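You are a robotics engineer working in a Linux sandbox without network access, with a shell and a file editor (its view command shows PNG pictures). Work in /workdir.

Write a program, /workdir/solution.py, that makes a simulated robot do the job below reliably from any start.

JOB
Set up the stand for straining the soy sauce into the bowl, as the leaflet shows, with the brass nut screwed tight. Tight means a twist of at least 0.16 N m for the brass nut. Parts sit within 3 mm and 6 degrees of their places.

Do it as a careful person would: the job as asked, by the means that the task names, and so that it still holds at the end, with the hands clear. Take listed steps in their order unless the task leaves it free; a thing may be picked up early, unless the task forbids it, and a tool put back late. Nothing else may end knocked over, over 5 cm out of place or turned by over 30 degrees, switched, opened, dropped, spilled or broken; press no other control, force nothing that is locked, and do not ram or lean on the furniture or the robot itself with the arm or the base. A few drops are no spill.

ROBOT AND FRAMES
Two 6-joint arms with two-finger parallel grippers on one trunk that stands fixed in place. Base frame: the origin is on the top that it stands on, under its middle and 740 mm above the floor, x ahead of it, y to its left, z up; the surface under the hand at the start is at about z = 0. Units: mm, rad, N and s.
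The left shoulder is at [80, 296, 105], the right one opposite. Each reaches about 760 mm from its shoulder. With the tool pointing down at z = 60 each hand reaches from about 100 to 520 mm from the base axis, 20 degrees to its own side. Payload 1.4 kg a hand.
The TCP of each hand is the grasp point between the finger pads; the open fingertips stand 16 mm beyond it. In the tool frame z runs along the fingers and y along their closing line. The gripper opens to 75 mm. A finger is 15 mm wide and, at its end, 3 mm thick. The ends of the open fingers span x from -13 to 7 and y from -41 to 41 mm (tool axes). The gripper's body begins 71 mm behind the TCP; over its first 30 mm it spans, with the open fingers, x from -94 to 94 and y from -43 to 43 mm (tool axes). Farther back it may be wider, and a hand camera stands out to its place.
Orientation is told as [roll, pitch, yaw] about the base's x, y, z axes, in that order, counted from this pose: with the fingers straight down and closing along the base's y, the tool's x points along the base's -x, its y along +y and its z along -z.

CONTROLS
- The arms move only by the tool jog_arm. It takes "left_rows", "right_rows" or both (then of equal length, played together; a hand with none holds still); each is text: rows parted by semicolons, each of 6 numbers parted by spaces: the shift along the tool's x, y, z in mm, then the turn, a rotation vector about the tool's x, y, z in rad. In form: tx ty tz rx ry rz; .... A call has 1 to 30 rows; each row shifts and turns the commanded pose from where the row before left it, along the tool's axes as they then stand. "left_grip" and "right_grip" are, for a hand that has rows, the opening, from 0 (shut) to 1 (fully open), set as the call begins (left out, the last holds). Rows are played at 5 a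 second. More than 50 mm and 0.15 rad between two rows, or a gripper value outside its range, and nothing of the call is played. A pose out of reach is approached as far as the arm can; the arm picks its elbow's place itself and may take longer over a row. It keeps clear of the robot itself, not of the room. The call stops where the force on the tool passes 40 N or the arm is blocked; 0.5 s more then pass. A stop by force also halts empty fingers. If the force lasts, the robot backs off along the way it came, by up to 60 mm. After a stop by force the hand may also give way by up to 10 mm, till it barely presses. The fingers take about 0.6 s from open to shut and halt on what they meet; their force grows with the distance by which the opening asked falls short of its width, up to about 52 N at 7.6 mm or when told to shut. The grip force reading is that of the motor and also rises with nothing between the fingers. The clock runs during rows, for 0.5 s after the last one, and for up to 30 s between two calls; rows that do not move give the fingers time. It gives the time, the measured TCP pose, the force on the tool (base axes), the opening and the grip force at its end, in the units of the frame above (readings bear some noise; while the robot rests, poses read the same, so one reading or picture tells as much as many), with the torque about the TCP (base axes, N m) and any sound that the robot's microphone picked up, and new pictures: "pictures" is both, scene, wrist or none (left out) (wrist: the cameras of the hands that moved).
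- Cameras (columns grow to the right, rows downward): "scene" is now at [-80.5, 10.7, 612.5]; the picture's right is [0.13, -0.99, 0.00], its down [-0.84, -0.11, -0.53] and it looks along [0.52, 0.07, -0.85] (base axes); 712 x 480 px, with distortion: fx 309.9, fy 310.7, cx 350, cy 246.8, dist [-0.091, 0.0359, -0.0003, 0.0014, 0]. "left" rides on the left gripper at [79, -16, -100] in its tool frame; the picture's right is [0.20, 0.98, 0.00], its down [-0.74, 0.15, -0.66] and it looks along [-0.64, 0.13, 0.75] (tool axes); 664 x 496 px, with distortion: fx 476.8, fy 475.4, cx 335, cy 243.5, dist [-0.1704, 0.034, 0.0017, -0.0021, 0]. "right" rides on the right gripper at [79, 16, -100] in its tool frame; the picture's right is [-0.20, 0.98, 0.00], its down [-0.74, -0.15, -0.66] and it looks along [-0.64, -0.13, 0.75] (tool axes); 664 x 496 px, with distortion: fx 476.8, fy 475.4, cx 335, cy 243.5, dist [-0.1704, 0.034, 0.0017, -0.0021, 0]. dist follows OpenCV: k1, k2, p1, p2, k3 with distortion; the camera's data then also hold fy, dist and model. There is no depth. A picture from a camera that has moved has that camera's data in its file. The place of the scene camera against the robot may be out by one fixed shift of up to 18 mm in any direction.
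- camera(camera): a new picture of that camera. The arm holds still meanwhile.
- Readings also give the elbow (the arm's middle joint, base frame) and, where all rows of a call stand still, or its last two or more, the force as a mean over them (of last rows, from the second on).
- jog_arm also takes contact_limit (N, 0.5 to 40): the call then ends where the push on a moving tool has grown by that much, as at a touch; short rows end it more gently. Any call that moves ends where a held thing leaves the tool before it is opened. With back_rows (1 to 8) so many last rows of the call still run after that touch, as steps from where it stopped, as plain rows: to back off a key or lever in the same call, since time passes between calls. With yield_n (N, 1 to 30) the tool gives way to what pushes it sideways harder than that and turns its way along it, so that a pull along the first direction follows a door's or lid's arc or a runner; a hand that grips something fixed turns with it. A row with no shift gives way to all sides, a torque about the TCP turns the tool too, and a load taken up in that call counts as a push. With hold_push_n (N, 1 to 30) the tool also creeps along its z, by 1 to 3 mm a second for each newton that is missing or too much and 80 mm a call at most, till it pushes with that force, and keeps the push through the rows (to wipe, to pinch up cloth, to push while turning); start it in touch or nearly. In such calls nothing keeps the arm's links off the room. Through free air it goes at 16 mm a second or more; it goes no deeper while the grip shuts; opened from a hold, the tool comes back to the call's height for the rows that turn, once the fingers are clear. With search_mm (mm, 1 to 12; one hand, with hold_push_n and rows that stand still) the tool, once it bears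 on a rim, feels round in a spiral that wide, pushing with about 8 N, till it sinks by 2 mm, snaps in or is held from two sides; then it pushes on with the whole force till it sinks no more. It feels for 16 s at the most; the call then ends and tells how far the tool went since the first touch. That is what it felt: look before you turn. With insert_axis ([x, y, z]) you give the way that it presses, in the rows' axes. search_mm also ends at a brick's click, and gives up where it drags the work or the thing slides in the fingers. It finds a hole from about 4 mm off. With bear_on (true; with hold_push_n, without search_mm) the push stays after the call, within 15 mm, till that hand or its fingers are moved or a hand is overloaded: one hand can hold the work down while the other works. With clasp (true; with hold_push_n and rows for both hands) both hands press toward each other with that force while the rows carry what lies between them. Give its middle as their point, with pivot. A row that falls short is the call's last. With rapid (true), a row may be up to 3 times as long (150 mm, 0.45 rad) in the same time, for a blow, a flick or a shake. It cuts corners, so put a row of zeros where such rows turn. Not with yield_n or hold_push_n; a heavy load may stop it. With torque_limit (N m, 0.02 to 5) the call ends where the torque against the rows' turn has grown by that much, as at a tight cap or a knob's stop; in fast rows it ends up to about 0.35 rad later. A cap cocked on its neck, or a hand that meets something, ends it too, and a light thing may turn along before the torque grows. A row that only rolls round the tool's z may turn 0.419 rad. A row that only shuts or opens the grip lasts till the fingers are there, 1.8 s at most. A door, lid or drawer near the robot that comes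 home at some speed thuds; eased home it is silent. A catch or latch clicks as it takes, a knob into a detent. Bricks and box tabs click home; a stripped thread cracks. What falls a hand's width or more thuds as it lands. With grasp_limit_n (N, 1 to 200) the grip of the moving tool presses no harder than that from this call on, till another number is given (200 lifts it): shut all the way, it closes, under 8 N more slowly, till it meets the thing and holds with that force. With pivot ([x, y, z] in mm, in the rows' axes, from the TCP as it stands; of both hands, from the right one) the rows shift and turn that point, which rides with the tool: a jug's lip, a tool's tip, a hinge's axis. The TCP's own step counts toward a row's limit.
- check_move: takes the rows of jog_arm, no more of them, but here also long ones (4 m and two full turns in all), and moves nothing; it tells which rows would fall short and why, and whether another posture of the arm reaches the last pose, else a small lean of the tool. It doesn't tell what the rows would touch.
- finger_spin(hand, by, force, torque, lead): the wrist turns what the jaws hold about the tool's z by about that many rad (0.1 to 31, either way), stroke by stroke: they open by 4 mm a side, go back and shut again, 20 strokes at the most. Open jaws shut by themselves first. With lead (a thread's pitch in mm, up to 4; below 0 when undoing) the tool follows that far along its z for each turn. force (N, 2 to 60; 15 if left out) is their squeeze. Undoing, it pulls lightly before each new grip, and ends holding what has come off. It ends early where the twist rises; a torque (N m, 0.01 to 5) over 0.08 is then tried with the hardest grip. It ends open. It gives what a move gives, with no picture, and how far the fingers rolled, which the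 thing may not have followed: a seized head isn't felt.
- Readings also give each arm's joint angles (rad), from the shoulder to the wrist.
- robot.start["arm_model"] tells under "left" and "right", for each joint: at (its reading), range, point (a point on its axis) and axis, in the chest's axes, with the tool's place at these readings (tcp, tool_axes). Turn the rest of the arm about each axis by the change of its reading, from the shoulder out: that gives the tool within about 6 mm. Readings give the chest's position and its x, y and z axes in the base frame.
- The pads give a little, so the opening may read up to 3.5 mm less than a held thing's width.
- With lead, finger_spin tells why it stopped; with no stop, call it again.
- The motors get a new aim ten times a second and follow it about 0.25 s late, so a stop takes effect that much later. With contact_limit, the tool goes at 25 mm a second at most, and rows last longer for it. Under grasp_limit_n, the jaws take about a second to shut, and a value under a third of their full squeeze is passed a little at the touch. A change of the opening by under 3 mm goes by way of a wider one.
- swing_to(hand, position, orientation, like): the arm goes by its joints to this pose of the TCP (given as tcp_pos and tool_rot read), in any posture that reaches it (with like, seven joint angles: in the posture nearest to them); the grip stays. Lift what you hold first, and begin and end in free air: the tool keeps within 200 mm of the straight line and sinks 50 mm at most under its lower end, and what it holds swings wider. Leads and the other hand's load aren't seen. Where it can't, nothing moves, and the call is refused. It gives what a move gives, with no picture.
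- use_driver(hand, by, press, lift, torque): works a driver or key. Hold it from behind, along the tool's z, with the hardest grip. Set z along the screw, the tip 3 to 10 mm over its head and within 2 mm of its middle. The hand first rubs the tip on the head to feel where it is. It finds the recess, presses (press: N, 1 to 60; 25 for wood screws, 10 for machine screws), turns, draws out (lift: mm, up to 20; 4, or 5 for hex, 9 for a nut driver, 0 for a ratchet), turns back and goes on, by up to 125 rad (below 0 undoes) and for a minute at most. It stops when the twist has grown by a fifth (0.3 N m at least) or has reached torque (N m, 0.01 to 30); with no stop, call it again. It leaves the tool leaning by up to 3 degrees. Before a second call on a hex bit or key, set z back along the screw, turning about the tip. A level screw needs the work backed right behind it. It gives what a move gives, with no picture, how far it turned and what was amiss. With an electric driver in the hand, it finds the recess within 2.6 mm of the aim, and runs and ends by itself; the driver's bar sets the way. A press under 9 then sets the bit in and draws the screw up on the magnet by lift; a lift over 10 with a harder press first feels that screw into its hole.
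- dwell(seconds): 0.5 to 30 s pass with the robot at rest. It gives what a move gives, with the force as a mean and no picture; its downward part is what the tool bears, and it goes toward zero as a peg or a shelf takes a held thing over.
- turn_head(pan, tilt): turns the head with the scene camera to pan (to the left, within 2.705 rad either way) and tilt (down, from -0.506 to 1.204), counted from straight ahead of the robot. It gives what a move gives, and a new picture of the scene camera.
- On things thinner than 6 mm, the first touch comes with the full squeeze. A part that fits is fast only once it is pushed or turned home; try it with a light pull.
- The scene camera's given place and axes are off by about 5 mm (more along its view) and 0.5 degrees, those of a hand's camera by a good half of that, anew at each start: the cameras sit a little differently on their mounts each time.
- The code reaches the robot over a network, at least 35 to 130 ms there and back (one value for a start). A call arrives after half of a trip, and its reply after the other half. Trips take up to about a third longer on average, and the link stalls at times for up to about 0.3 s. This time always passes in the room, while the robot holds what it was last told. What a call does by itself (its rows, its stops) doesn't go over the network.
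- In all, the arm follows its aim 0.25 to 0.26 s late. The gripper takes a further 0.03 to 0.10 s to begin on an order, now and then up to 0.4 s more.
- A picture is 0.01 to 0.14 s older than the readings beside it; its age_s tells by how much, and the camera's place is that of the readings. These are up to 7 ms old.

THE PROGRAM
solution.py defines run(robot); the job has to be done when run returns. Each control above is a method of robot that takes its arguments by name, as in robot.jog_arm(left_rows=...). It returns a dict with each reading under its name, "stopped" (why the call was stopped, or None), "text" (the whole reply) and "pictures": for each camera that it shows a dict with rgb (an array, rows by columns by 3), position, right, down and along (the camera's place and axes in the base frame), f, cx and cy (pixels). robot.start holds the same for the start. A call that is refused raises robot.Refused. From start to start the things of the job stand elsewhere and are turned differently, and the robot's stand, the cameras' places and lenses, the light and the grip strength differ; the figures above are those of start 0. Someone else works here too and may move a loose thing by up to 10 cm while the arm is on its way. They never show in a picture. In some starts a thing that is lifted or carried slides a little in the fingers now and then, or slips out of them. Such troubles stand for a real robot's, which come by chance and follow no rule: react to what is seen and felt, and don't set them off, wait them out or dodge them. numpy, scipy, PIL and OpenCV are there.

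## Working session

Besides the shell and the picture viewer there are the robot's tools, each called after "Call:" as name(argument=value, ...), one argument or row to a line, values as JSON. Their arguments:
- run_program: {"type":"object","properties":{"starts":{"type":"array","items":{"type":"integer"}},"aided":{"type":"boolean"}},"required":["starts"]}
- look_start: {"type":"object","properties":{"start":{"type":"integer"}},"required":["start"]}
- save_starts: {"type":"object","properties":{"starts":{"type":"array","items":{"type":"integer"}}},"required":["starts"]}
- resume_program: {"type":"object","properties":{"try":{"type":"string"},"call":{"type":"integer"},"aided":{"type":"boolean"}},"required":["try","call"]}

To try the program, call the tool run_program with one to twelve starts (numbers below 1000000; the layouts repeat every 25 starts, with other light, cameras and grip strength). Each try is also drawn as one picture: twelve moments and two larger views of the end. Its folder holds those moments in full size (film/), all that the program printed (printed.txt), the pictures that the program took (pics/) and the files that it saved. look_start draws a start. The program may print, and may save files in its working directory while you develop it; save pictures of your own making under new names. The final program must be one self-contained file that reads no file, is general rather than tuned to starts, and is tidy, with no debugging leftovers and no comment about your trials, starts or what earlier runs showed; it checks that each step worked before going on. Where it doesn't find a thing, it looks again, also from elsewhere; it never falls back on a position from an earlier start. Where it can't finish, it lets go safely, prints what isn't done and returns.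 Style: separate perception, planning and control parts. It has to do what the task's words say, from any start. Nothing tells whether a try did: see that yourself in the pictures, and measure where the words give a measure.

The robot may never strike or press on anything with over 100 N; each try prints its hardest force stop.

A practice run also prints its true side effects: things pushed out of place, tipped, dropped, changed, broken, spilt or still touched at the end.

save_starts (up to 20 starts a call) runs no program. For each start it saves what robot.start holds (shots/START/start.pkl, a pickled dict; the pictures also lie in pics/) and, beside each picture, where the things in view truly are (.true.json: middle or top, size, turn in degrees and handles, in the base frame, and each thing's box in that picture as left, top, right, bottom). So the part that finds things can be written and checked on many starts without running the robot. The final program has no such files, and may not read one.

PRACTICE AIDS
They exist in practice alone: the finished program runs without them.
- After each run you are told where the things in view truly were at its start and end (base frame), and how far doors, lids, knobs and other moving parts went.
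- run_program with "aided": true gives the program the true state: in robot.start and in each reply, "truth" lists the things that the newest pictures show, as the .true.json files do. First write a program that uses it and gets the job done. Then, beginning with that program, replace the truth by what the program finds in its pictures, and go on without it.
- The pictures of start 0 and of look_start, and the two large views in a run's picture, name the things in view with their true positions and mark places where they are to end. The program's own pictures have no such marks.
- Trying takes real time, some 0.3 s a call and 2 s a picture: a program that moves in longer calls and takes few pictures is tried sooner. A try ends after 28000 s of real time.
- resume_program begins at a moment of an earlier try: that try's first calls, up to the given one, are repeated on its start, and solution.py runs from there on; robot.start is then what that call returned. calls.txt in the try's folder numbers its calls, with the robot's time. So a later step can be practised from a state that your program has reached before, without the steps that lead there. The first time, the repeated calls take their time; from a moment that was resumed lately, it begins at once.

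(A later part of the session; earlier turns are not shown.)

```bash
cd /workdir; cat src/50_control.py src/60_scout.py
```

```text
# =============================================================================
# Control: soft joints with friction
# =============================================================================

STIFFNESS = np.array([80.0, 80.0, 80.0, 10.0, 10.0, 10.0])                # N m / rad
DRY_FRICTION = np.array([0.0053, 0.007, 0.008, 0.009, 0.010, 0.012])      # rad of lag
LOAD_FRICTION = np.array([0.0, 0.0018, 0.0019, 0.010, 0.006, 0.0])        # rad of lag per N m carried
SAG = np.array([0.0, 0.00033, 0.00062, 0.0014, 0.010, 0.0])               # rad per N m of the arm's own weight
ROW_LIMIT = np.array([48.0, 0.145])                                       # mm and rad a row
RUN_UP = np.array([0.01, 0.015, 0.015, 0.015, -0.02, 0.02])               # rad that get a joint sliding smoothly
NO_FORCE = np.zeros(3)


def step_sizes(joints):
    """The shift and the turn of the tool between successive postures."""
    poses = tool_pose(joints)
    return norm(to_step(inverse(poses[:-1]) @ poses[1:]).reshape(-1, 2, 3))


def paced(corners, pace):
    """Postures along a path of straight joint moves, one for each row; pace is a share of the top speed."""
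    share = np.linspace(0, 1, 12, endpoint=False)[:, None]
    dense = np.vstack([a + (b - a) * share for a, b in zip(corners, corners[1:])] + [corners[-1]])
    time = np.r_[0, np.cumsum((step_sizes(dense) / (pace * ROW_LIMIT)).max(1) + 1e-9)]
    rows = np.r_[0.5, np.ones(int(time[-1])), 0.6, 0.3, 0.1]
    marks = np.cumsum(rows) / rows.sum() * time[-1]
    return np.stack([np.interp(marks, time, column) for column in dense.T], 1)


def between(start, end, count):
    """Poses evenly along the straight way from one pose to another, without the first."""
    shares = np.arange(1, count + 1)[:, None] / count
    return start @ from_step(shares * to_step(inverse(start) @ end))


def error_weights(tool, point):
    """Turns a step of the tool into a weighted error at a point that rides with it; sideways counts most."""
    return np.diag([1, 1, 0.4, 50, 50, 50]) @ block_diag(tool[:3, :3], tool[:3, :3]) @ adjoint(shift(*-point))


class Leads:
    """Learns for each joint by how much its command must lead: a steady bias, and a factor on its friction."""
    SCATTER = 0.0035

    def __init__(self):
        self.mean = np.tile([0.0, 1.0], (6, 1))
        self.covariance = np.tile(np.diag([0.004, 0.2]) ** 2, (6, 1, 1))

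    def loosen(self, bias, factor):
        self.covariance[:, 0, 0] += np.square(bias)
        self.covariance[:, 1, 1] += factor ** 2

    def learn(self, rubbing, short):
        """Take in how far each joint fell short after moving against a signed friction (0 if it stood)."""
        slopes = np.c_[rubbing != 0, rubbing]
        shared = np.einsum("jab,jb->ja", self.covariance, slopes)
        gains = shared / ((shared * slopes).sum(1) + self.SCATTER ** 2)[:, None]
        self.mean += gains * np.clip(short, -0.04, 0.04)[:, None]
        self.mean[:, 1] = np.clip(self.mean[:, 1], 0.4, 2.0)
        self.covariance -= gains[:, :, None] * shared[:, None]


class Hand:
    """Drives one arm: leads each joint by its friction and its load, so that it comes to rest where wanted."""

    def __init__(self, rig, arm):
        self.rig, self.arm, self.side = rig, arm, arm.side
        self.command = read_joints(rig.reply, self.side)
        self.way = np.zeros(6)   # the direction in which each joint last moved
        self.leads = Leads()

    def note(self, reply):
        readings = read_joints(reply, self.side)
        lag = (self.neutral(readings) - self.command) / (self.friction(readings) * self.leads.mean[:, 1])
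        self.arm.note(readings, np.clip(lag, -1, 1), reply[self.side + "_gripper_width"])

    def friction(self, joints):
        return DRY_FRICTION + LOAD_FRICTION * abs(weight_torques(joints) + self.arm.load_torques(joints))

    def neutral(self, joints):
        """The commands that just bear the weights in some postures."""
        return joints - SAG * weight_torques(joints) - self.arm.load_torques(joints) / STIFFNESS + self.leads.mean[:, 0]

    def led(self, path, ways):
        """The commands that bring the joints to some postures, moving in the given directions."""
        return self.neutral(path) + ways * (self.friction(path) * self.leads.mean[:, 1] + self.arm.play)

    def take_load(self, body):
        """Reckon with a held thing's weight from now on, or with none."""
        before = self.arm.load_torques(self.arm.posture)
        self.arm.load = body
        self.leads.mean[:, 0] *= body is not None
        self.leads.loosen(0.4 * abs(self.arm.load_torques(self.arm.posture) - before) / STIFFNESS, 0.0)

    def rows_for(self, commands):
        """The rows of jog_arm for joint commands, split where they are too long, and the command after each."""
        corners = np.vstack([self.command, commands])
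        while len(long := np.nonzero((step_sizes(corners) > ROW_LIMIT).any(1))[0]):
            corners = np.insert(corners, long + 1, (corners[long] + corners[long + 1]) / 2, 0)
        poses = tool_pose(corners)
        return [" ".join(f"{value:.5f}" for value in row) for row in to_step(inverse(poses[:-1]) @ poses[1:])], corners[1:]

    def send(self, commands, **options):
        rows, commands = self.rows_for(np.clip(commands, JOINT_LOW, JOINT_HIGH))
        for first in range(0, len(rows), 30):
            self.command = commands[first:first + 30][-1]
            reply = self.rig.call("jog_arm", **{self.side + "_rows": ";".join(rows[first:first + 30])}, **options)
            if reply["stopped"] or "out of reach" in reply["text"]:
                self.resync()
                raise Setback(f"the {self.side} arm was stopped: {reply['stopped'] or 'a row fell short'}")

    def resync(self):
        """Command the arm to where it stands, or a little back, so that the command is known again."""
        self.way = np.zeros(6)
        for back in (0, 12, 25):
            self.command = self.neutral(solve_joints(tool_pose(self.arm.readings) @ shift(0, 0, -back)))
            pose = ARM_FEET[self.side] @ tool_pose(self.command) @ inverse(DOWN)
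            with suppress(Setback):
                self.rig.call("swing_to", hand=self.side, position=pose[:3, 3].tolist(),
                              orientation=Rotation.from_matrix(pose[:3, :3]).as_euler("xyz").tolist(),
                              like=self.rig.reply[self.side + "_joint angles"])
                return
        self.command = self.neutral(self.arm.readings)

    def follow(self, path, force=NO_FORCE, free=True, **options):
        """Follow postures, one a row, pushing with a force; free: touching nothing, so that errors can be learnt from."""
        if not np.isfinite(path).all():
            raise Setback(f"the {self.side} arm cannot reach so far")
        marks, ways = self.arm.posture, []
        for posture in path:
            moving = abs(posture - marks) > 0.0012
            self.way, marks = np.where(moving, np.sign(posture - marks), self.way), np.where(moving, posture, marks)
            ways.append(self.way)
        moved = marks != self.arm.posture
        self.leads.loosen(0.001 + 0.003 * min(abs(path[-1] - self.arm.posture).max(), 1), 0.03)
        self.send(self.led(path, np.array(ways)) + tool_torques(path, np.zeros(3), force) / STIFFNESS, **options)
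        if free:
            self.leads.learn(moved * self.way * self.friction(path[-1]), path[-1] - self.arm.posture)

    def travel(self, corners):
        """Go through free air by some postures."""
        self.follow(paced(corners, 0.5 if self.arm.load else 0.8))

    def glide(self, tool, speed=40.0, free=True):
        """Go straight to a pose of the tool, at so many mm a second."""
        start = self.arm.pose()
        size = norm(to_step(inverse(start) @ tool).reshape(2, 3)) @ (1, 120)
        path = self.arm.posture_for(between(start, tool, 1 + int(5 * size / speed)))
        self.follow(np.vstack([path, path[-1]]), free=free)

    def trim(self, tool, point, tolerance, tries=4):
        """Bring a point that rides with the tool to where it is at a pose, moving as few joints as will do it."""
        subsets, weights = np.array(list(itertools.product((0, 1), repeat=6))), error_weights(tool, point)
        for _ in range(tries):
            posture = self.arm.posture
            error, slopes = weights @ to_step(inverse(self.arm.pose()) @ tool), weights @ tool_slopes(posture)
            changes = np.linalg.pinv(slopes * subsets[:, None]) @ error
            risks = norm(changes @ slopes.T - error) ** 2 + subsets @ norm(0.002 * slopes.T) ** 2
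            if norm(error) < tolerance or risks.argmin() == 0:
                return
            chosen, change = subsets[risks.argmin()] > 0, changes[risks.argmin()]
            self.way = np.where(chosen, np.sign(change), self.way)
            self.leads.loosen(0.002 * chosen, 0.02)
            self.send(np.tile(np.where(chosen, self.led(posture + change, self.way), self.command), (2, 1)))
            self.leads.learn(chosen * self.way * self.friction(posture), posture + change - self.arm.posture)

    def swoop(self, tool, point, drop, free=True):
        """Bring a point of the tool straight down to where it is at a pose.

        Each joint either slides steadily or is set beforehand and stands still,
        so that the errors repeat and can be learnt.
        """
        goal, weights = self.arm.posture_for(tool), error_weights(tool, point)
        if not np.isfinite(goal).all():
            raise Setback(f"the {self.side} arm cannot reach so far")
        slopes, upward = weights @ tool_slopes(goal), weights[:, :3] @ tool[2, :3]
        sliding = abs(np.linalg.pinv(slopes) @ upward) > 0.0015
        descent = goal + np.linspace(drop, 0, 1 + round(drop / 2.5))[:, None] * (np.linalg.pinv(slopes * sliding) @ upward)
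        run_up = descent[0] + np.array([1, 1, 0.5])[:, None] * RUN_UP * ~sliding
        self.leads.loosen(0.003 * free, 0.0)
        self.follow(np.vstack([run_up, descent, goal]), free=free)

    def relax(self):
        """Take the strain out of the joints, leaving the tool where it is."""
        self.way = np.zeros(6)
        self.send(self.neutral(self.arm.posture)[None])

    def set_opening(self, opening, **options):
        grip = float(np.clip(opening / FULL_OPENING, 0, 1))
        self.send(self.command[None], **{self.side + "_grip": grip}, **options)

    def close(self, force):
        self.set_opening(0.0, grasp_limit_n=force)


class Rig:
    """The robot's controls; every reply is passed on to the world's beliefs."""

    def __init__(self, robot, world):
        self.robot, self.world, self.reply = robot, world, robot.start
        self.hands = {side: Hand(self, arm) for side, arm in world.arms.items()}
        for hand in self.hands.values():
            hand.note(self.reply)

    def call(self, control, **arguments):
        try:
            reply = getattr(self.robot, control)(**arguments)
        except self.robot.Refused as refusal:
            raise Setback(f"{control} was refused: {refusal}") from refusal
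        if "left_joint angles" in reply:
            self.reply = reply
            for hand in self.hands.values():
                hand.note(reply)
        return reply

    def picture(self, name):
        return self.call("camera", camera=name)["pictures"][name]

    def other(self, hand):
        return next(other for other in self.hands.values() if other is not hand)

    def go(self, hand, posture):
        """Take an arm round all obstacles to a posture."""
        if abs(hand.arm.posture - posture).max() > 0.03:
            hand.travel(Room(self.world, hand.arm).route(posture))

    def park(self, hand):
        self.go(hand, PARKED)

    def unfold(self):
        """Raise both arms from where they start, without knowing yet what stands near them."""
        for hand in self.hands.values():
            hand.resync()
            start = hand.arm.posture
            hand.travel([start, start - (0, 0.6, 0, 0, 0, 0), PARKED])
# =============================================================================
# The job: looking
# =============================================================================

SURVEY_PANS = (-0.6, 0.0, 0.6)
SEARCH_ORDER = ("bowl", "spacer", "gauze disc", "nut", "basket", "lower arm", "upper arm", "cup", "funnel")
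PART_KINDS = {step.part: step.kind for step in STEPS}
LIKELY, SURE = 0.55, 0.76   # scores of a sighting that is worth a closer look, and of one that needs none


class Scout:
    """Moves the cameras about to find things and to make sure of them."""

    def __init__(self, rig):
        self.rig, self.world = rig, rig.world
        self.things = {}

    def look(self, name):
        """Take a picture and fit all trusted things to it.  Returns it, and how well it bears each one out."""
        view = self.world.view(name, self.rig.picture(name))
        verdict = self.world.register(view, [body for body in self.world.bodies if body.trusted])
        for body, support in verdict.items():
            if support < 0.3 and body.is_loose and max(verdict.values()) > 0.6:
                body.trusted = False
        return view, verdict

    def aim(self, target, distance, elevation, unlike=(), hands=None, ahead=()):
        """Bring the camera of an empty hand to a clear view of a point.  Returns that hand, or None."""
        hands = hands or [hand for hand in self.rig.hands.values() if not hand.arm.load]
        for crowded in (True, False):
            choices = [(cost + index, hand, posture) for hand in hands for index, (cost, posture) in enumerate(
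                viewpoints(Room(self.world, hand.arm, ahead=ahead), target, distance, elevation, unlike)[:3])]
            for _, hand, posture in sorted(choices, key=lambda choice: choice[0]):
                with suppress(Setback):
                    self.rig.go(hand, posture)
                    return hand
            if crowded:
                for hand in hands:
                    self.rig.park(hand)
        return None

    def scene_views(self, tilt):
        """Pictures of the whole table from the head, with the arms out of the way."""
        for hand in self.rig.hands.values():
            self.rig.park(hand)
        return [self.world.view("scene", self.rig.call("turn_head", pan=pan, tilt=tilt)["pictures"]["scene"])
                for pan in SURVEY_PANS]

    def note(self, name, kind, pose):
        """Believe a thing to lie about so."""
        if name not in self.things:
            self.things[name] = self.world.add(kind)
        self.things[name].put(None, pose, resting_spread(kind, pose))
        return self.things[name]

    def lose(self, name):
        """Doubt where a part is; it may lie on the table under where it was."""
        kind = self.things[name].kind
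        x, y, _ = kind.centre(self.things[name].pose())
        self.note(name, kind, shift(x, y, 0) @ kind.resting_poses[0][0]).trusted = False

    def survey(self):
        """Find everything roughly from the head, then make sure of it from near by."""
        for hand in self.rig.hands.values():
            for opening in (25.0, FULL_OPENING):
                hand.set_opening(opening)
                self.world.align_fingers(hand.arm, self.rig.picture(hand.side))
        views = self.survey_furniture()
        self.note("post", POST, self.things["green board"].pose() @ POST_HOLDER)
        for name in SEARCH_ORDER:
            self.note(name, PART_KINDS[name], find(self.world, views, PART_KINDS[name]).pose)
        for hand in self.rig.hands.values():
            board = self.things["green board" if hand.side == "left" else "blue board"]
            for body, distance in ((self.things["base"], 430.0), (board, 340.0)):
                if self.aim(body.pose()[:3, 3], distance, 0.75, hands=[hand]):
                    self.look(hand.side)
            self.rig.park(hand)

    def survey_furniture(self):
        """Find the landmarks and the larger obstacles.  Returns the head's pictures."""
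        for tilt in (1.0, 0.85, 1.15):
            views = self.scene_views(tilt)
            for name, kind in FURNITURE.items():
                skip = [self.things.get(name)]
                if kind is LEAFLET:
                    spot = self.things["base"].pose()[:2, 3] + (250, -170)
                    sighting = sight(self.world, clearest_view(views, spot, 200), kind, spot, 150, skip)
                else:
                    sighting = find(self.world, views, kind, skip)
                self.note(name, kind, sighting.pose).trusted = kind.solid in FLAT_SOLIDS and sighting.score > 0.6
            landmarks = [body for body in self.world.bodies if body.solid in FLAT_SOLIDS]
            if all(body.trusted for body in landmarks):
                for view in views:
                    self.world.register(view, landmarks)
                self.world.table_depth = table_spots(self.world, views)
                return views
        raise Setback("the base and the two boards were not all found")

    def doubtful(self):
        """The parts that have only been seen from afar, or are not where they were."""
        return {name: body for name, body in self.things.items() if body.kind.width and not body.trusted}

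    def clear_doubts(self, needed):
        """Look closely at all doubtful parts and search for those that are missing, at any rate for the needed one."""
        for name in sorted(self.doubtful(), key=lambda name: self.things[name].pose()[1, 3]):
            if not self.things[name].trusted:
                self.inspect(name)
        for name, body in self.doubtful().items():
            if not body.trusted:
                self.seek(name, thorough=body is needed)
        if not needed.trusted:
            raise Setback("it was not found")

    def confirm(self, view, name, spot, reach):
        """Trust a part if a close picture shows it plainly near a spot.  Returns the sighting's score.

        A missing part that looks much like it is trusted instead if it fits better.
        """
        doubtful, kind = self.doubtful(), self.things[name].kind
        rivals = {name: kind} | {other: body.kind for other, body in doubtful.items()
                                 if body.kind.colour == kind.colour and body.kind is not kind and body.kind is not POST}
        sightings = {other: sight(self.world, view, rival, spot, reach, doubtful.values()) for other, rival in rivals.items()}
        winner = max(sightings, key=sightings.get)
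        if sightings[winner].score > SURE:
            if winner != name:
                x, y, _ = rivals[winner].centre(self.things[winner].pose())
                self.note(name, kind, shift(x, y, 0) @ kind.resting_poses[0][0])
            body = self.note(winner, rivals[winner], sightings[winner].pose)
            body.trusted = self.world.register(view, [body]).get(body, 0.0) >= SEEN
        return sightings[name].score

    def inspect(self, name):
        """Look closely where a part is believed to be, and again from elsewhere while it seems to be near."""
        body, unlike = self.things[name], []
        for _ in range(3):
            spot = body.kind.centre(body.pose())
            hand = self.aim(spot, 200 + 1.2 * body.solid.radius, 0.75, unlike)
            if not hand:
                break
            view = self.look(hand.side)[0]
            unlike.append(view.source.camera()[:3, 2])
            score = self.confirm(view, name, spot[:2], 25.0)
            for other, neighbour in self.doubtful().items():
                centre = neighbour.kind.centre(neighbour.pose())
                seen = apply(inverse(view.source.camera()), centre[None])
                if (other != name and not neighbour.trusted and norm(seen[0]) < 380 and unit(seen[0])[2] > 0.88
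                        and view.shows(seen)[0]):
                    self.confirm(view, other, centre[:2], 25.0)
            if body.trusted:
                break
            sighting = find(self.world, [view], body.kind, self.doubtful().values())
            if sighting.score > max(score, LIKELY):
                self.note(name, body.kind, sighting.pose)
            elif score < LIKELY:
                break
        return body.trusted

    def leads(self, name, thorough):
        """Sightings of a missing part: from the head, and if thorough from the hands all over the table."""
        kind, vain = self.things[name].kind, []
        last_seen = kind.centre(self.things[name].pose())[:2]
        for tilt in (1.0, 1.15)[:1 + thorough]:
            views = self.scene_views(tilt)
            for _ in range(3):
                sighting = find(self.world, views, kind, self.doubtful().values(), vain)
                if sighting.score > 0:
                    vain.append(kind.centre(sighting.pose)[:2])
                    yield sighting
        for spot in sweep_spots(self.world, last_seen) if thorough else ():
            hand = self.aim(np.r_[spot, 20], 340.0, 0.9)
            if hand:
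                sighting = find(self.world, [self.look(hand.side)[0]], kind, self.doubtful().values())
                if sighting.score > LIKELY:
                    yield sighting

    def seek(self, name, thorough):
        """Follow up leads till a part is found."""
        body = self.things[name]
        for sighting in self.leads(name, thorough):
            self.note(name, body.kind, sighting.pose)
            if self.inspect(name):
                return
```

```bash
cd /workdir; cat src/62_porter.py src/64_fitting.py src/66_screwing.py
```

```text
# =============================================================================
# The job: taking up, carrying and setting down
# =============================================================================

GRIP_FORCE = 28.0
EMPTY = 1.5                                         # the most that jaws read when shut on nothing
GRASPED = spread((2, 0.4, 2), (0.04, 0.06, 0.04))   # how far closing fingers may move a part (tool axes)
SLIDE = spread((4, 0.1, 4), (0.02, 0.1, 0.02))      # how far it may slide between them later
SWINGS = turn(Y, np.array([0, 0.25, -0.25, 0.5, -0.5, 0.8, -0.8]))


def slid_poses(arm, part):
    """Poses in the fingers to which a part may have swung or sunk."""
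    downward = -arm.pose()[2, :3] * (1, 0, 1)
    return products(shift(*np.outer(downward, (0, 10, 20))), SWINGS, part.relative())


class Porter:
    """Takes parts up, carries them and sets them down, watching all the while."""

    def __init__(self, scout):
        self.scout, self.rig, self.world, self.things = scout, scout.rig, scout.world, scout.things
        self.failed = []   # poses of a tool at which the present step has gone wrong

    @contextmanager
    def trying(self, tool):
        """Remember a pose of the tool if what is done there fails."""
        try:
            yield
        except Setback:
            self.failed.append(tool)
            raise

    def holder(self, part):
        """The hand that holds a part, if any."""
        return next((hand for hand in self.rig.hands.values() if hand.arm.load is part), None)

    def grasp(self, hand, part, off_centre):
        """Shut the fingers on a part that stands so far off their middle."""
        relative = shift(0, -off_centre, 0) @ inverse(hand.arm.pose()) @ part.pose()
        hand.close(GRIP_FORCE)
        if not max(part.kind.width - 4.5, EMPTY) < hand.arm.opening < part.kind.width + 4:
            part.trusted = False
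            hand.set_opening(opening_for(part.kind))
            raise Setback("the fingers did not close on it")
        part.put(hand.arm, relative, carried(inverse(relative), GRASPED), carried(inverse(relative), SLIDE))
        hand.take_load(part)

    def let_go(self, hand, carrier):
        """Open the fingers and draw them back; the part stays about where it is."""
        part, pose = hand.arm.load, hand.arm.load.pose()
        hand.take_load(None)
        part.put(carrier, pose if carrier is None else inverse(carrier.pose()) @ pose, resting_spread(part.kind, pose))
        hand.relax()
        hand.set_opening(opening_for(part.kind))
        with suppress(Setback):
            hand.glide(hand.arm.pose() @ shift(0, 0, -STAND_OFF), 70.0)

    def measure_hold(self, hand, cameras):
        """Measure anew how a part lies in the fingers.  Returns False where the pictures don't bear it out."""
        part, supports = hand.arm.load, []
        if hand.arm.opening < EMPTY:
            raise Setback("it has left the fingers")
        part.loosen(0.06)
        for side in cameras:
            view, verdict = self.scout.look(side)
            if part in verdict:
                supports.append(verdict[part])
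                if verdict[part] < 0.55 and self.world.relocate(
                        view, part, slid_poses(hand.arm, part), part.slip, max(0.6, verdict[part] + 0.15)):
                    supports.append(1.0)
        return max(supports, default=1.0) >= SEEN

    def check_hold(self, hand, cameras=None):
        if not self.measure_hold(hand, cameras or [hand.side]):
            raise Setback("it has moved too far in the fingers")

    def pick(self, part, transfer):
        """Take a part from where it lies.  Returns the hand."""
        rise = max(LIFT, clearing_height(self.world, part))
        try:
            side, tool = transfer.pick(rise)
        except Setback:
            part.trusted = False
            raise
        hand = self.rig.hands[side]
        self.rig.park(self.rig.other(hand))
        with self.trying(tool):
            self.grasp(hand, part, self.reach(hand, part, tool))
            hand.glide(shift(0, 0, rise) @ hand.arm.pose())
            self.check_hold(hand)
        return hand

    def reach(self, hand, part, tool):
        """Bring the open fingers round a part.  Returns how far it stands off their middle."""
        grip = inverse(part.pose()) @ tool
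        hand.set_opening(opening_for(part.kind))
        self.rig.go(hand, hand.arm.posture_for(tool @ shift(0, 0, -STAND_OFF)))
        for back in (20.0, 0.0, 0.0):
            before = part.pose()
            if self.scout.look(hand.side)[1].get(part, 1.0) < BELIED or norm((part.pose() - before)[:3, 3]) > 10:
                part.trusted = False
                raise Setback("it is not where it was")
            tool = part.pose() @ grip @ shift(0, 0, -back)
            if norm((tool - hand.arm.pose())[:3, 3]) > 4:
                hand.glide(tool)
            hand.trim(tool, np.zeros(3), 1.2 if back == 0 else 3.0)
        return (inverse(hand.arm.pose()) @ tool)[1, 3]

    def carry(self, hand, pose):
        """Take a held part through free air to a pose."""
        self.rig.go(hand, hand.arm.posture_for(pose @ inverse(hand.arm.load.relative())))

    def set_down(self, hand, pose):
        """Stand a held part on a flat top."""
        part = hand.arm.load
        self.carry(hand, shift(0, 0, LIFT) @ pose)
        self.measure_hold(hand, [hand.side])
        tool = pose @ inverse(part.relative())
        hand.glide(shift(0, 0, 6) @ tool)
        hand.trim(shift(0, 0, 6) @ tool, np.zeros(3), 2.5)
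        hand.glide(shift(0, 0, -1.5) @ tool, 15.0, free=False)
        self.let_go(hand, None)
        part.trusted = self.scout.look(hand.side)[1].get(part, 0.0) >= 0.6

    def put_aside(self, hand):
        """Set a held part down wherever there is room for it, to be looked at anew."""
        part = hand.arm.load
        room = Room(self.world, hand.arm, [part], alone=True)
        self.rig.park(self.rig.other(hand))
        for batch in spare_poses(self.world, part):
            poses = products(batch, part.kind.symmetry)
            costs = hold_costs(room, part.kind, poses @ inverse(part.relative()), LIFT, least_gap=-1.0)
            if np.isfinite(costs).any():
                self.set_down(hand, poses[costs.argmin()])
                part.trusted = False
                return
        raise Setback("there is no place to set it down")

    def bring(self, part, seat, rise):
        """Get a part into a hand that can reach its seat.  Returns the hand, and the part's pose on the seat."""
        for _ in range(4):
            hand = self.holder(part)
            if not hand:
                self.scout.clear_doubts(part)
            transfer = Transfer(self.world, part, seat, rise, self.failed)
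            hand = hand or self.pick(part, transfer)
            stop, pose = transfer.destination(hand.side)
            if stop is transfer.seat:
                return hand, pose
            with self.trying(pose @ inverse(part.relative())):
                self.set_down(hand, pose)
        raise Setback("no grip brought it to its seat")
# =============================================================================
# The job: fitting a part
# =============================================================================

HOVER = 14.0   # the height over the mouth of a seat to which a part is carried
NUDGES = [(0, 0), (0, 0), (1.5, 0), (-1.5, 0), (0, 1.5), (0, -1.5)]
LIGHT_PUSHES, FIRM_PUSHES = (0.8, 2.5), (2.5, 4.5, 7.0)


class Insertion:
    """Lowers a held part onto its seat, under the eyes of the other hand's camera."""

    def __init__(self, porter, hand, step, pose):
        self.porter, self.hand, self.step = porter, hand, step
        self.part, self.host = hand.arm.load, porter.things[step.host]
        self.seat = inverse(self.host.pose()) @ pose
        self.cameras = [hand.side]
        self.last_drop = np.clip(0.3 * step.travel, 2.2, 6.0)   # where a fingertip meets the stand first

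    def tool_at(self, height, nudge=(0, 0)):
        return self.host.pose() @ shift(*nudge, height) @ self.seat @ inverse(self.part.relative())

    @property
    def tip(self):
        """The middle of the edge that touches first, in tool axes."""
        return (self.part.relative() @ inverse(self.seat) @ self.step.bearing)[:3, 3]

    @property
    def place(self):
        """Where that point is from its place on the seat, in the host's axes."""
        return (inverse(self.host.pose()) @ self.hand.arm.pose() @ shift(*self.tip) - self.step.bearing)[:3, 3]

    @property
    def height(self):
        return self.place[2]

    def ahead(self):
        """Poses of the tool that the other arm has to leave free."""
        return [self.tool_at(self.step.travel / 2), self.tool_at(0), self.tool_at(0) @ shift(0, 0, -STAND_OFF)]

    def watch(self):
        self.porter.check_hold(self.hand, self.cameras)

    def approach(self):
        """Carry the part over its seat, and have it looked at there from two sides."""
        self.porter.carry(self.hand, self.tool_at(self.step.travel + HOVER) @ self.part.relative())
        self.watch()
        witness, arm = self.porter.rig.other(self.hand), self.hand.arm
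        mouth = (self.host.pose() @ self.step.bearing)[:3, 3] + self.step.travel * UP
        unlike = [arm.pose()[:3, 1]]
        witness.set_opening(FULL_OPENING)
        for _ in range(2):
            found = self.porter.scout.aim(mouth, 220.0, 0.3, unlike, [witness], self.ahead())
            self.cameras = [self.hand.side] + [witness.side] * bool(found)
            self.porter.measure_hold(self.hand, self.cameras[1:])
            unlike = [witness.arm.camera()[:3, 2], arm.camera()[:3, 2]]

    def line_up(self, nudge):
        """Bring the part just over the mouth of its seat, again and again till it comes to rest in line."""
        if self.height < self.step.travel + 2:
            self.hand.glide(self.tool_at(self.step.travel + 8), 25.0, free=False)
        for height in (8.0, 4.0, 4.0, 4.0):
            self.hand.swoop(self.tool_at(self.step.travel + height, nudge), self.tip, 10.0)
            self.watch()
            if height < 5 and norm(self.place[:2] - nudge) < 0.6 + 0.3 * self.step.play[0]:
                return

    def ease_to(self, height, slack, pushes):
        """Ease the part down where it has stuck short of a height.  Returns whether it got within some slack of it."""
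        self.watch()
        for push in pushes:
            if self.height < height + slack:
                break
            self.wiggle(self.tool_at(max(self.height - 2, height)), push)
            self.watch()
            if self.height > height + slack + 4:
                self.hand.glide(self.tool_at(max(self.height - 20, height)), 20.0, free=False)
        return self.height < height + slack

    def lower_to(self, height, slack, pushes):
        self.hand.glide(self.tool_at(height), 10.0 + 0.6 * abs(self.height - height), free=False)
        return self.ease_to(height, slack, pushes)

    def wiggle(self, tool, push):
        """Bear down gently while feeling round in a widening and narrowing spiral, and twisting a little."""
        phases = np.arange(1, 25) / 24
        radii, angles = 3.0 * np.sin(np.pi * phases) ** 0.7, 6 * np.pi * phases
        tip = shift(*(tool @ shift(*self.tip))[:3, 3])
        twist = 0.0 if self.part.kind.symmetry is ROUND else 0.05
        twists = tip @ turn(Z, twist * np.sin(4 * np.pi * phases)) @ inverse(tip)
        tools = shift(radii * np.cos(angles), radii * np.sin(angles), 0) @ twists @ tool
        self.hand.follow(self.hand.arm.posture_for(tools), force=-push * UP, free=False)
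        self.hand.relax()

    def enter(self, nudge):
        """Go just into the mouth.  Returns whether the part went in."""
        depth = min(7.0, 0.5 * self.step.travel)
        self.hand.swoop(self.tool_at(self.step.travel - depth, nudge), self.tip, depth + 8, free=False)
        return self.ease_to(self.step.travel - depth, max(depth - 3.5, 2.0), LIGHT_PUSHES)

    def drive_home(self):
        """Go by stages to a little beyond the seat.  Returns whether the part got there, or near enough to settle."""
        stages = np.linspace(self.height, 0, 2 + int(self.height / 45))[1:-1]
        if not all(self.lower_to(height, 12.0, FIRM_PUSHES) for height in stages):
            return False
        return self.lower_to(-1.0, 2.5, FIRM_PUSHES[:2]) or self.ease_to(-1.0, 1 + self.last_drop, FIRM_PUSHES[1:])

    def run(self):
        self.approach()
        for nudge in NUDGES:
            self.line_up(nudge)
            if self.enter(nudge) and (self.step.thread or self.drive_home()):
                return self.porter.let_go(self.hand, self.host)
        raise Setback("it would not go onto its seat")
# =============================================================================
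# The job: screwing the nut tight
# =============================================================================

TIGHT = 0.22          # N m; the task asks for 0.16
HARDEST_GRIP = 52.0
SEATED = 1.5          # the height under which the nut counts as down on its seat
STROKES, PATIENCE = 90, 12   # in all, and in a row without headway


class Screwing:
    """Turns a nut that hangs on its stud down in strokes, with a new grip for each, till it is tight."""

    def __init__(self, scout, step):
        self.scout, self.rig, self.step = scout, scout.rig, step
        self.nut, self.post = scout.things[step.part], scout.things[step.host]
        side, self.grip, self.headings = best_stroke(scout.world, self.nut, self.post.pose() @ step.seat)
        self.hand = self.rig.hands[side]

    @property
    def height(self):
        return (self.nut.relative() - self.step.seat)[2, 3]

    def tools(self, headings):
        return self.post.pose() @ shift(0, 0, self.height) @ self.step.seat @ turn(Z, headings) @ self.grip

    def watch(self, doubt):
        """See how high the nut is on the stud, allowing for some mm of doubt."""
        self.nut.put(self.post, shift(0, 0, self.height) @ self.step.seat, spread((0.4, 0.4, doubt), 0.03))
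        self.nut.trusted = True
        if self.scout.look(self.hand.side)[1].get(self.nut, 0.0) < SEEN:
            self.scout.lose(self.step.part)
            raise Setback("it is not seen on the stud")

    def sweep(self, headings, **options):
        self.hand.follow(self.hand.arm.posture_for(self.tools(np.r_[headings, headings[-1]])), **options)

    def stroke(self, force, limit, push):
        """Grip, turn clockwise, open and go back.  Returns whether the twist grew to a limit."""
        hand, resisted = self.hand, False
        hand.trim(self.tools(self.headings[0]), np.zeros(3), 2.0, tries=2)
        hand.close(force)
        try:
            if abs(hand.arm.opening - NUT.width) < 4:
                self.sweep(self.headings, force=-push * UP, free=False, torque_limit=limit)
                hand.relax()
        except Setback as stop:
            resisted = "torque" in str(stop)
        hand.set_opening(opening_for(NUT))
        reached = norm(to_step(inverse(hand.arm.pose()) @ self.tools(self.headings))[:, 3:]).argmin()
        self.sweep(self.headings[reached::-1])
        return resisted

    def turn_down(self):
        """Make strokes till three have met a tight twist with the nut on its seat.

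        A twist that is felt higher up comes from the joints' friction, and the limit is raised above it.
        On the seat, fingers that feel none have slid round the nut, and they grip harder.
        """
        force, limit, heights, tight = GRIP_FORCE, TIGHT, [self.height], 0
        while tight < 3:
            idle = sum(height < self.height + 0.5 for height in heights)
            if idle > PATIENCE or len(heights) > STROKES:
                raise Setback(f"it does not get tight; it is {self.height:.1f} mm over its seat")
            resisted = self.stroke(force, limit, push=3.0 if idle > 4 else 1.0)
            self.watch(1.0)
            if resisted and self.height < SEATED:
                tight += 1
            elif resisted:
                limit = min(limit + 0.02, 2 * TIGHT)
            elif heights[-1] < SEATED:
                force = min(force + 3, HARDEST_GRIP)
            heights.append(self.height)

    def run(self):
        hand = self.hand
        self.rig.park(self.rig.other(hand))
        hand.set_opening(opening_for(NUT))
        self.rig.go(hand, hand.arm.posture_for(self.tools(self.headings[0]) @ shift(0, 0, -STAND_OFF)))
        self.watch(3.0)
        hand.glide(self.tools(self.headings[0]))
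        try:
            self.watch(1.0)
            self.turn_down()
        finally:
            hand.glide(hand.arm.pose() @ shift(0, 0, -STAND_OFF), 70.0)
```

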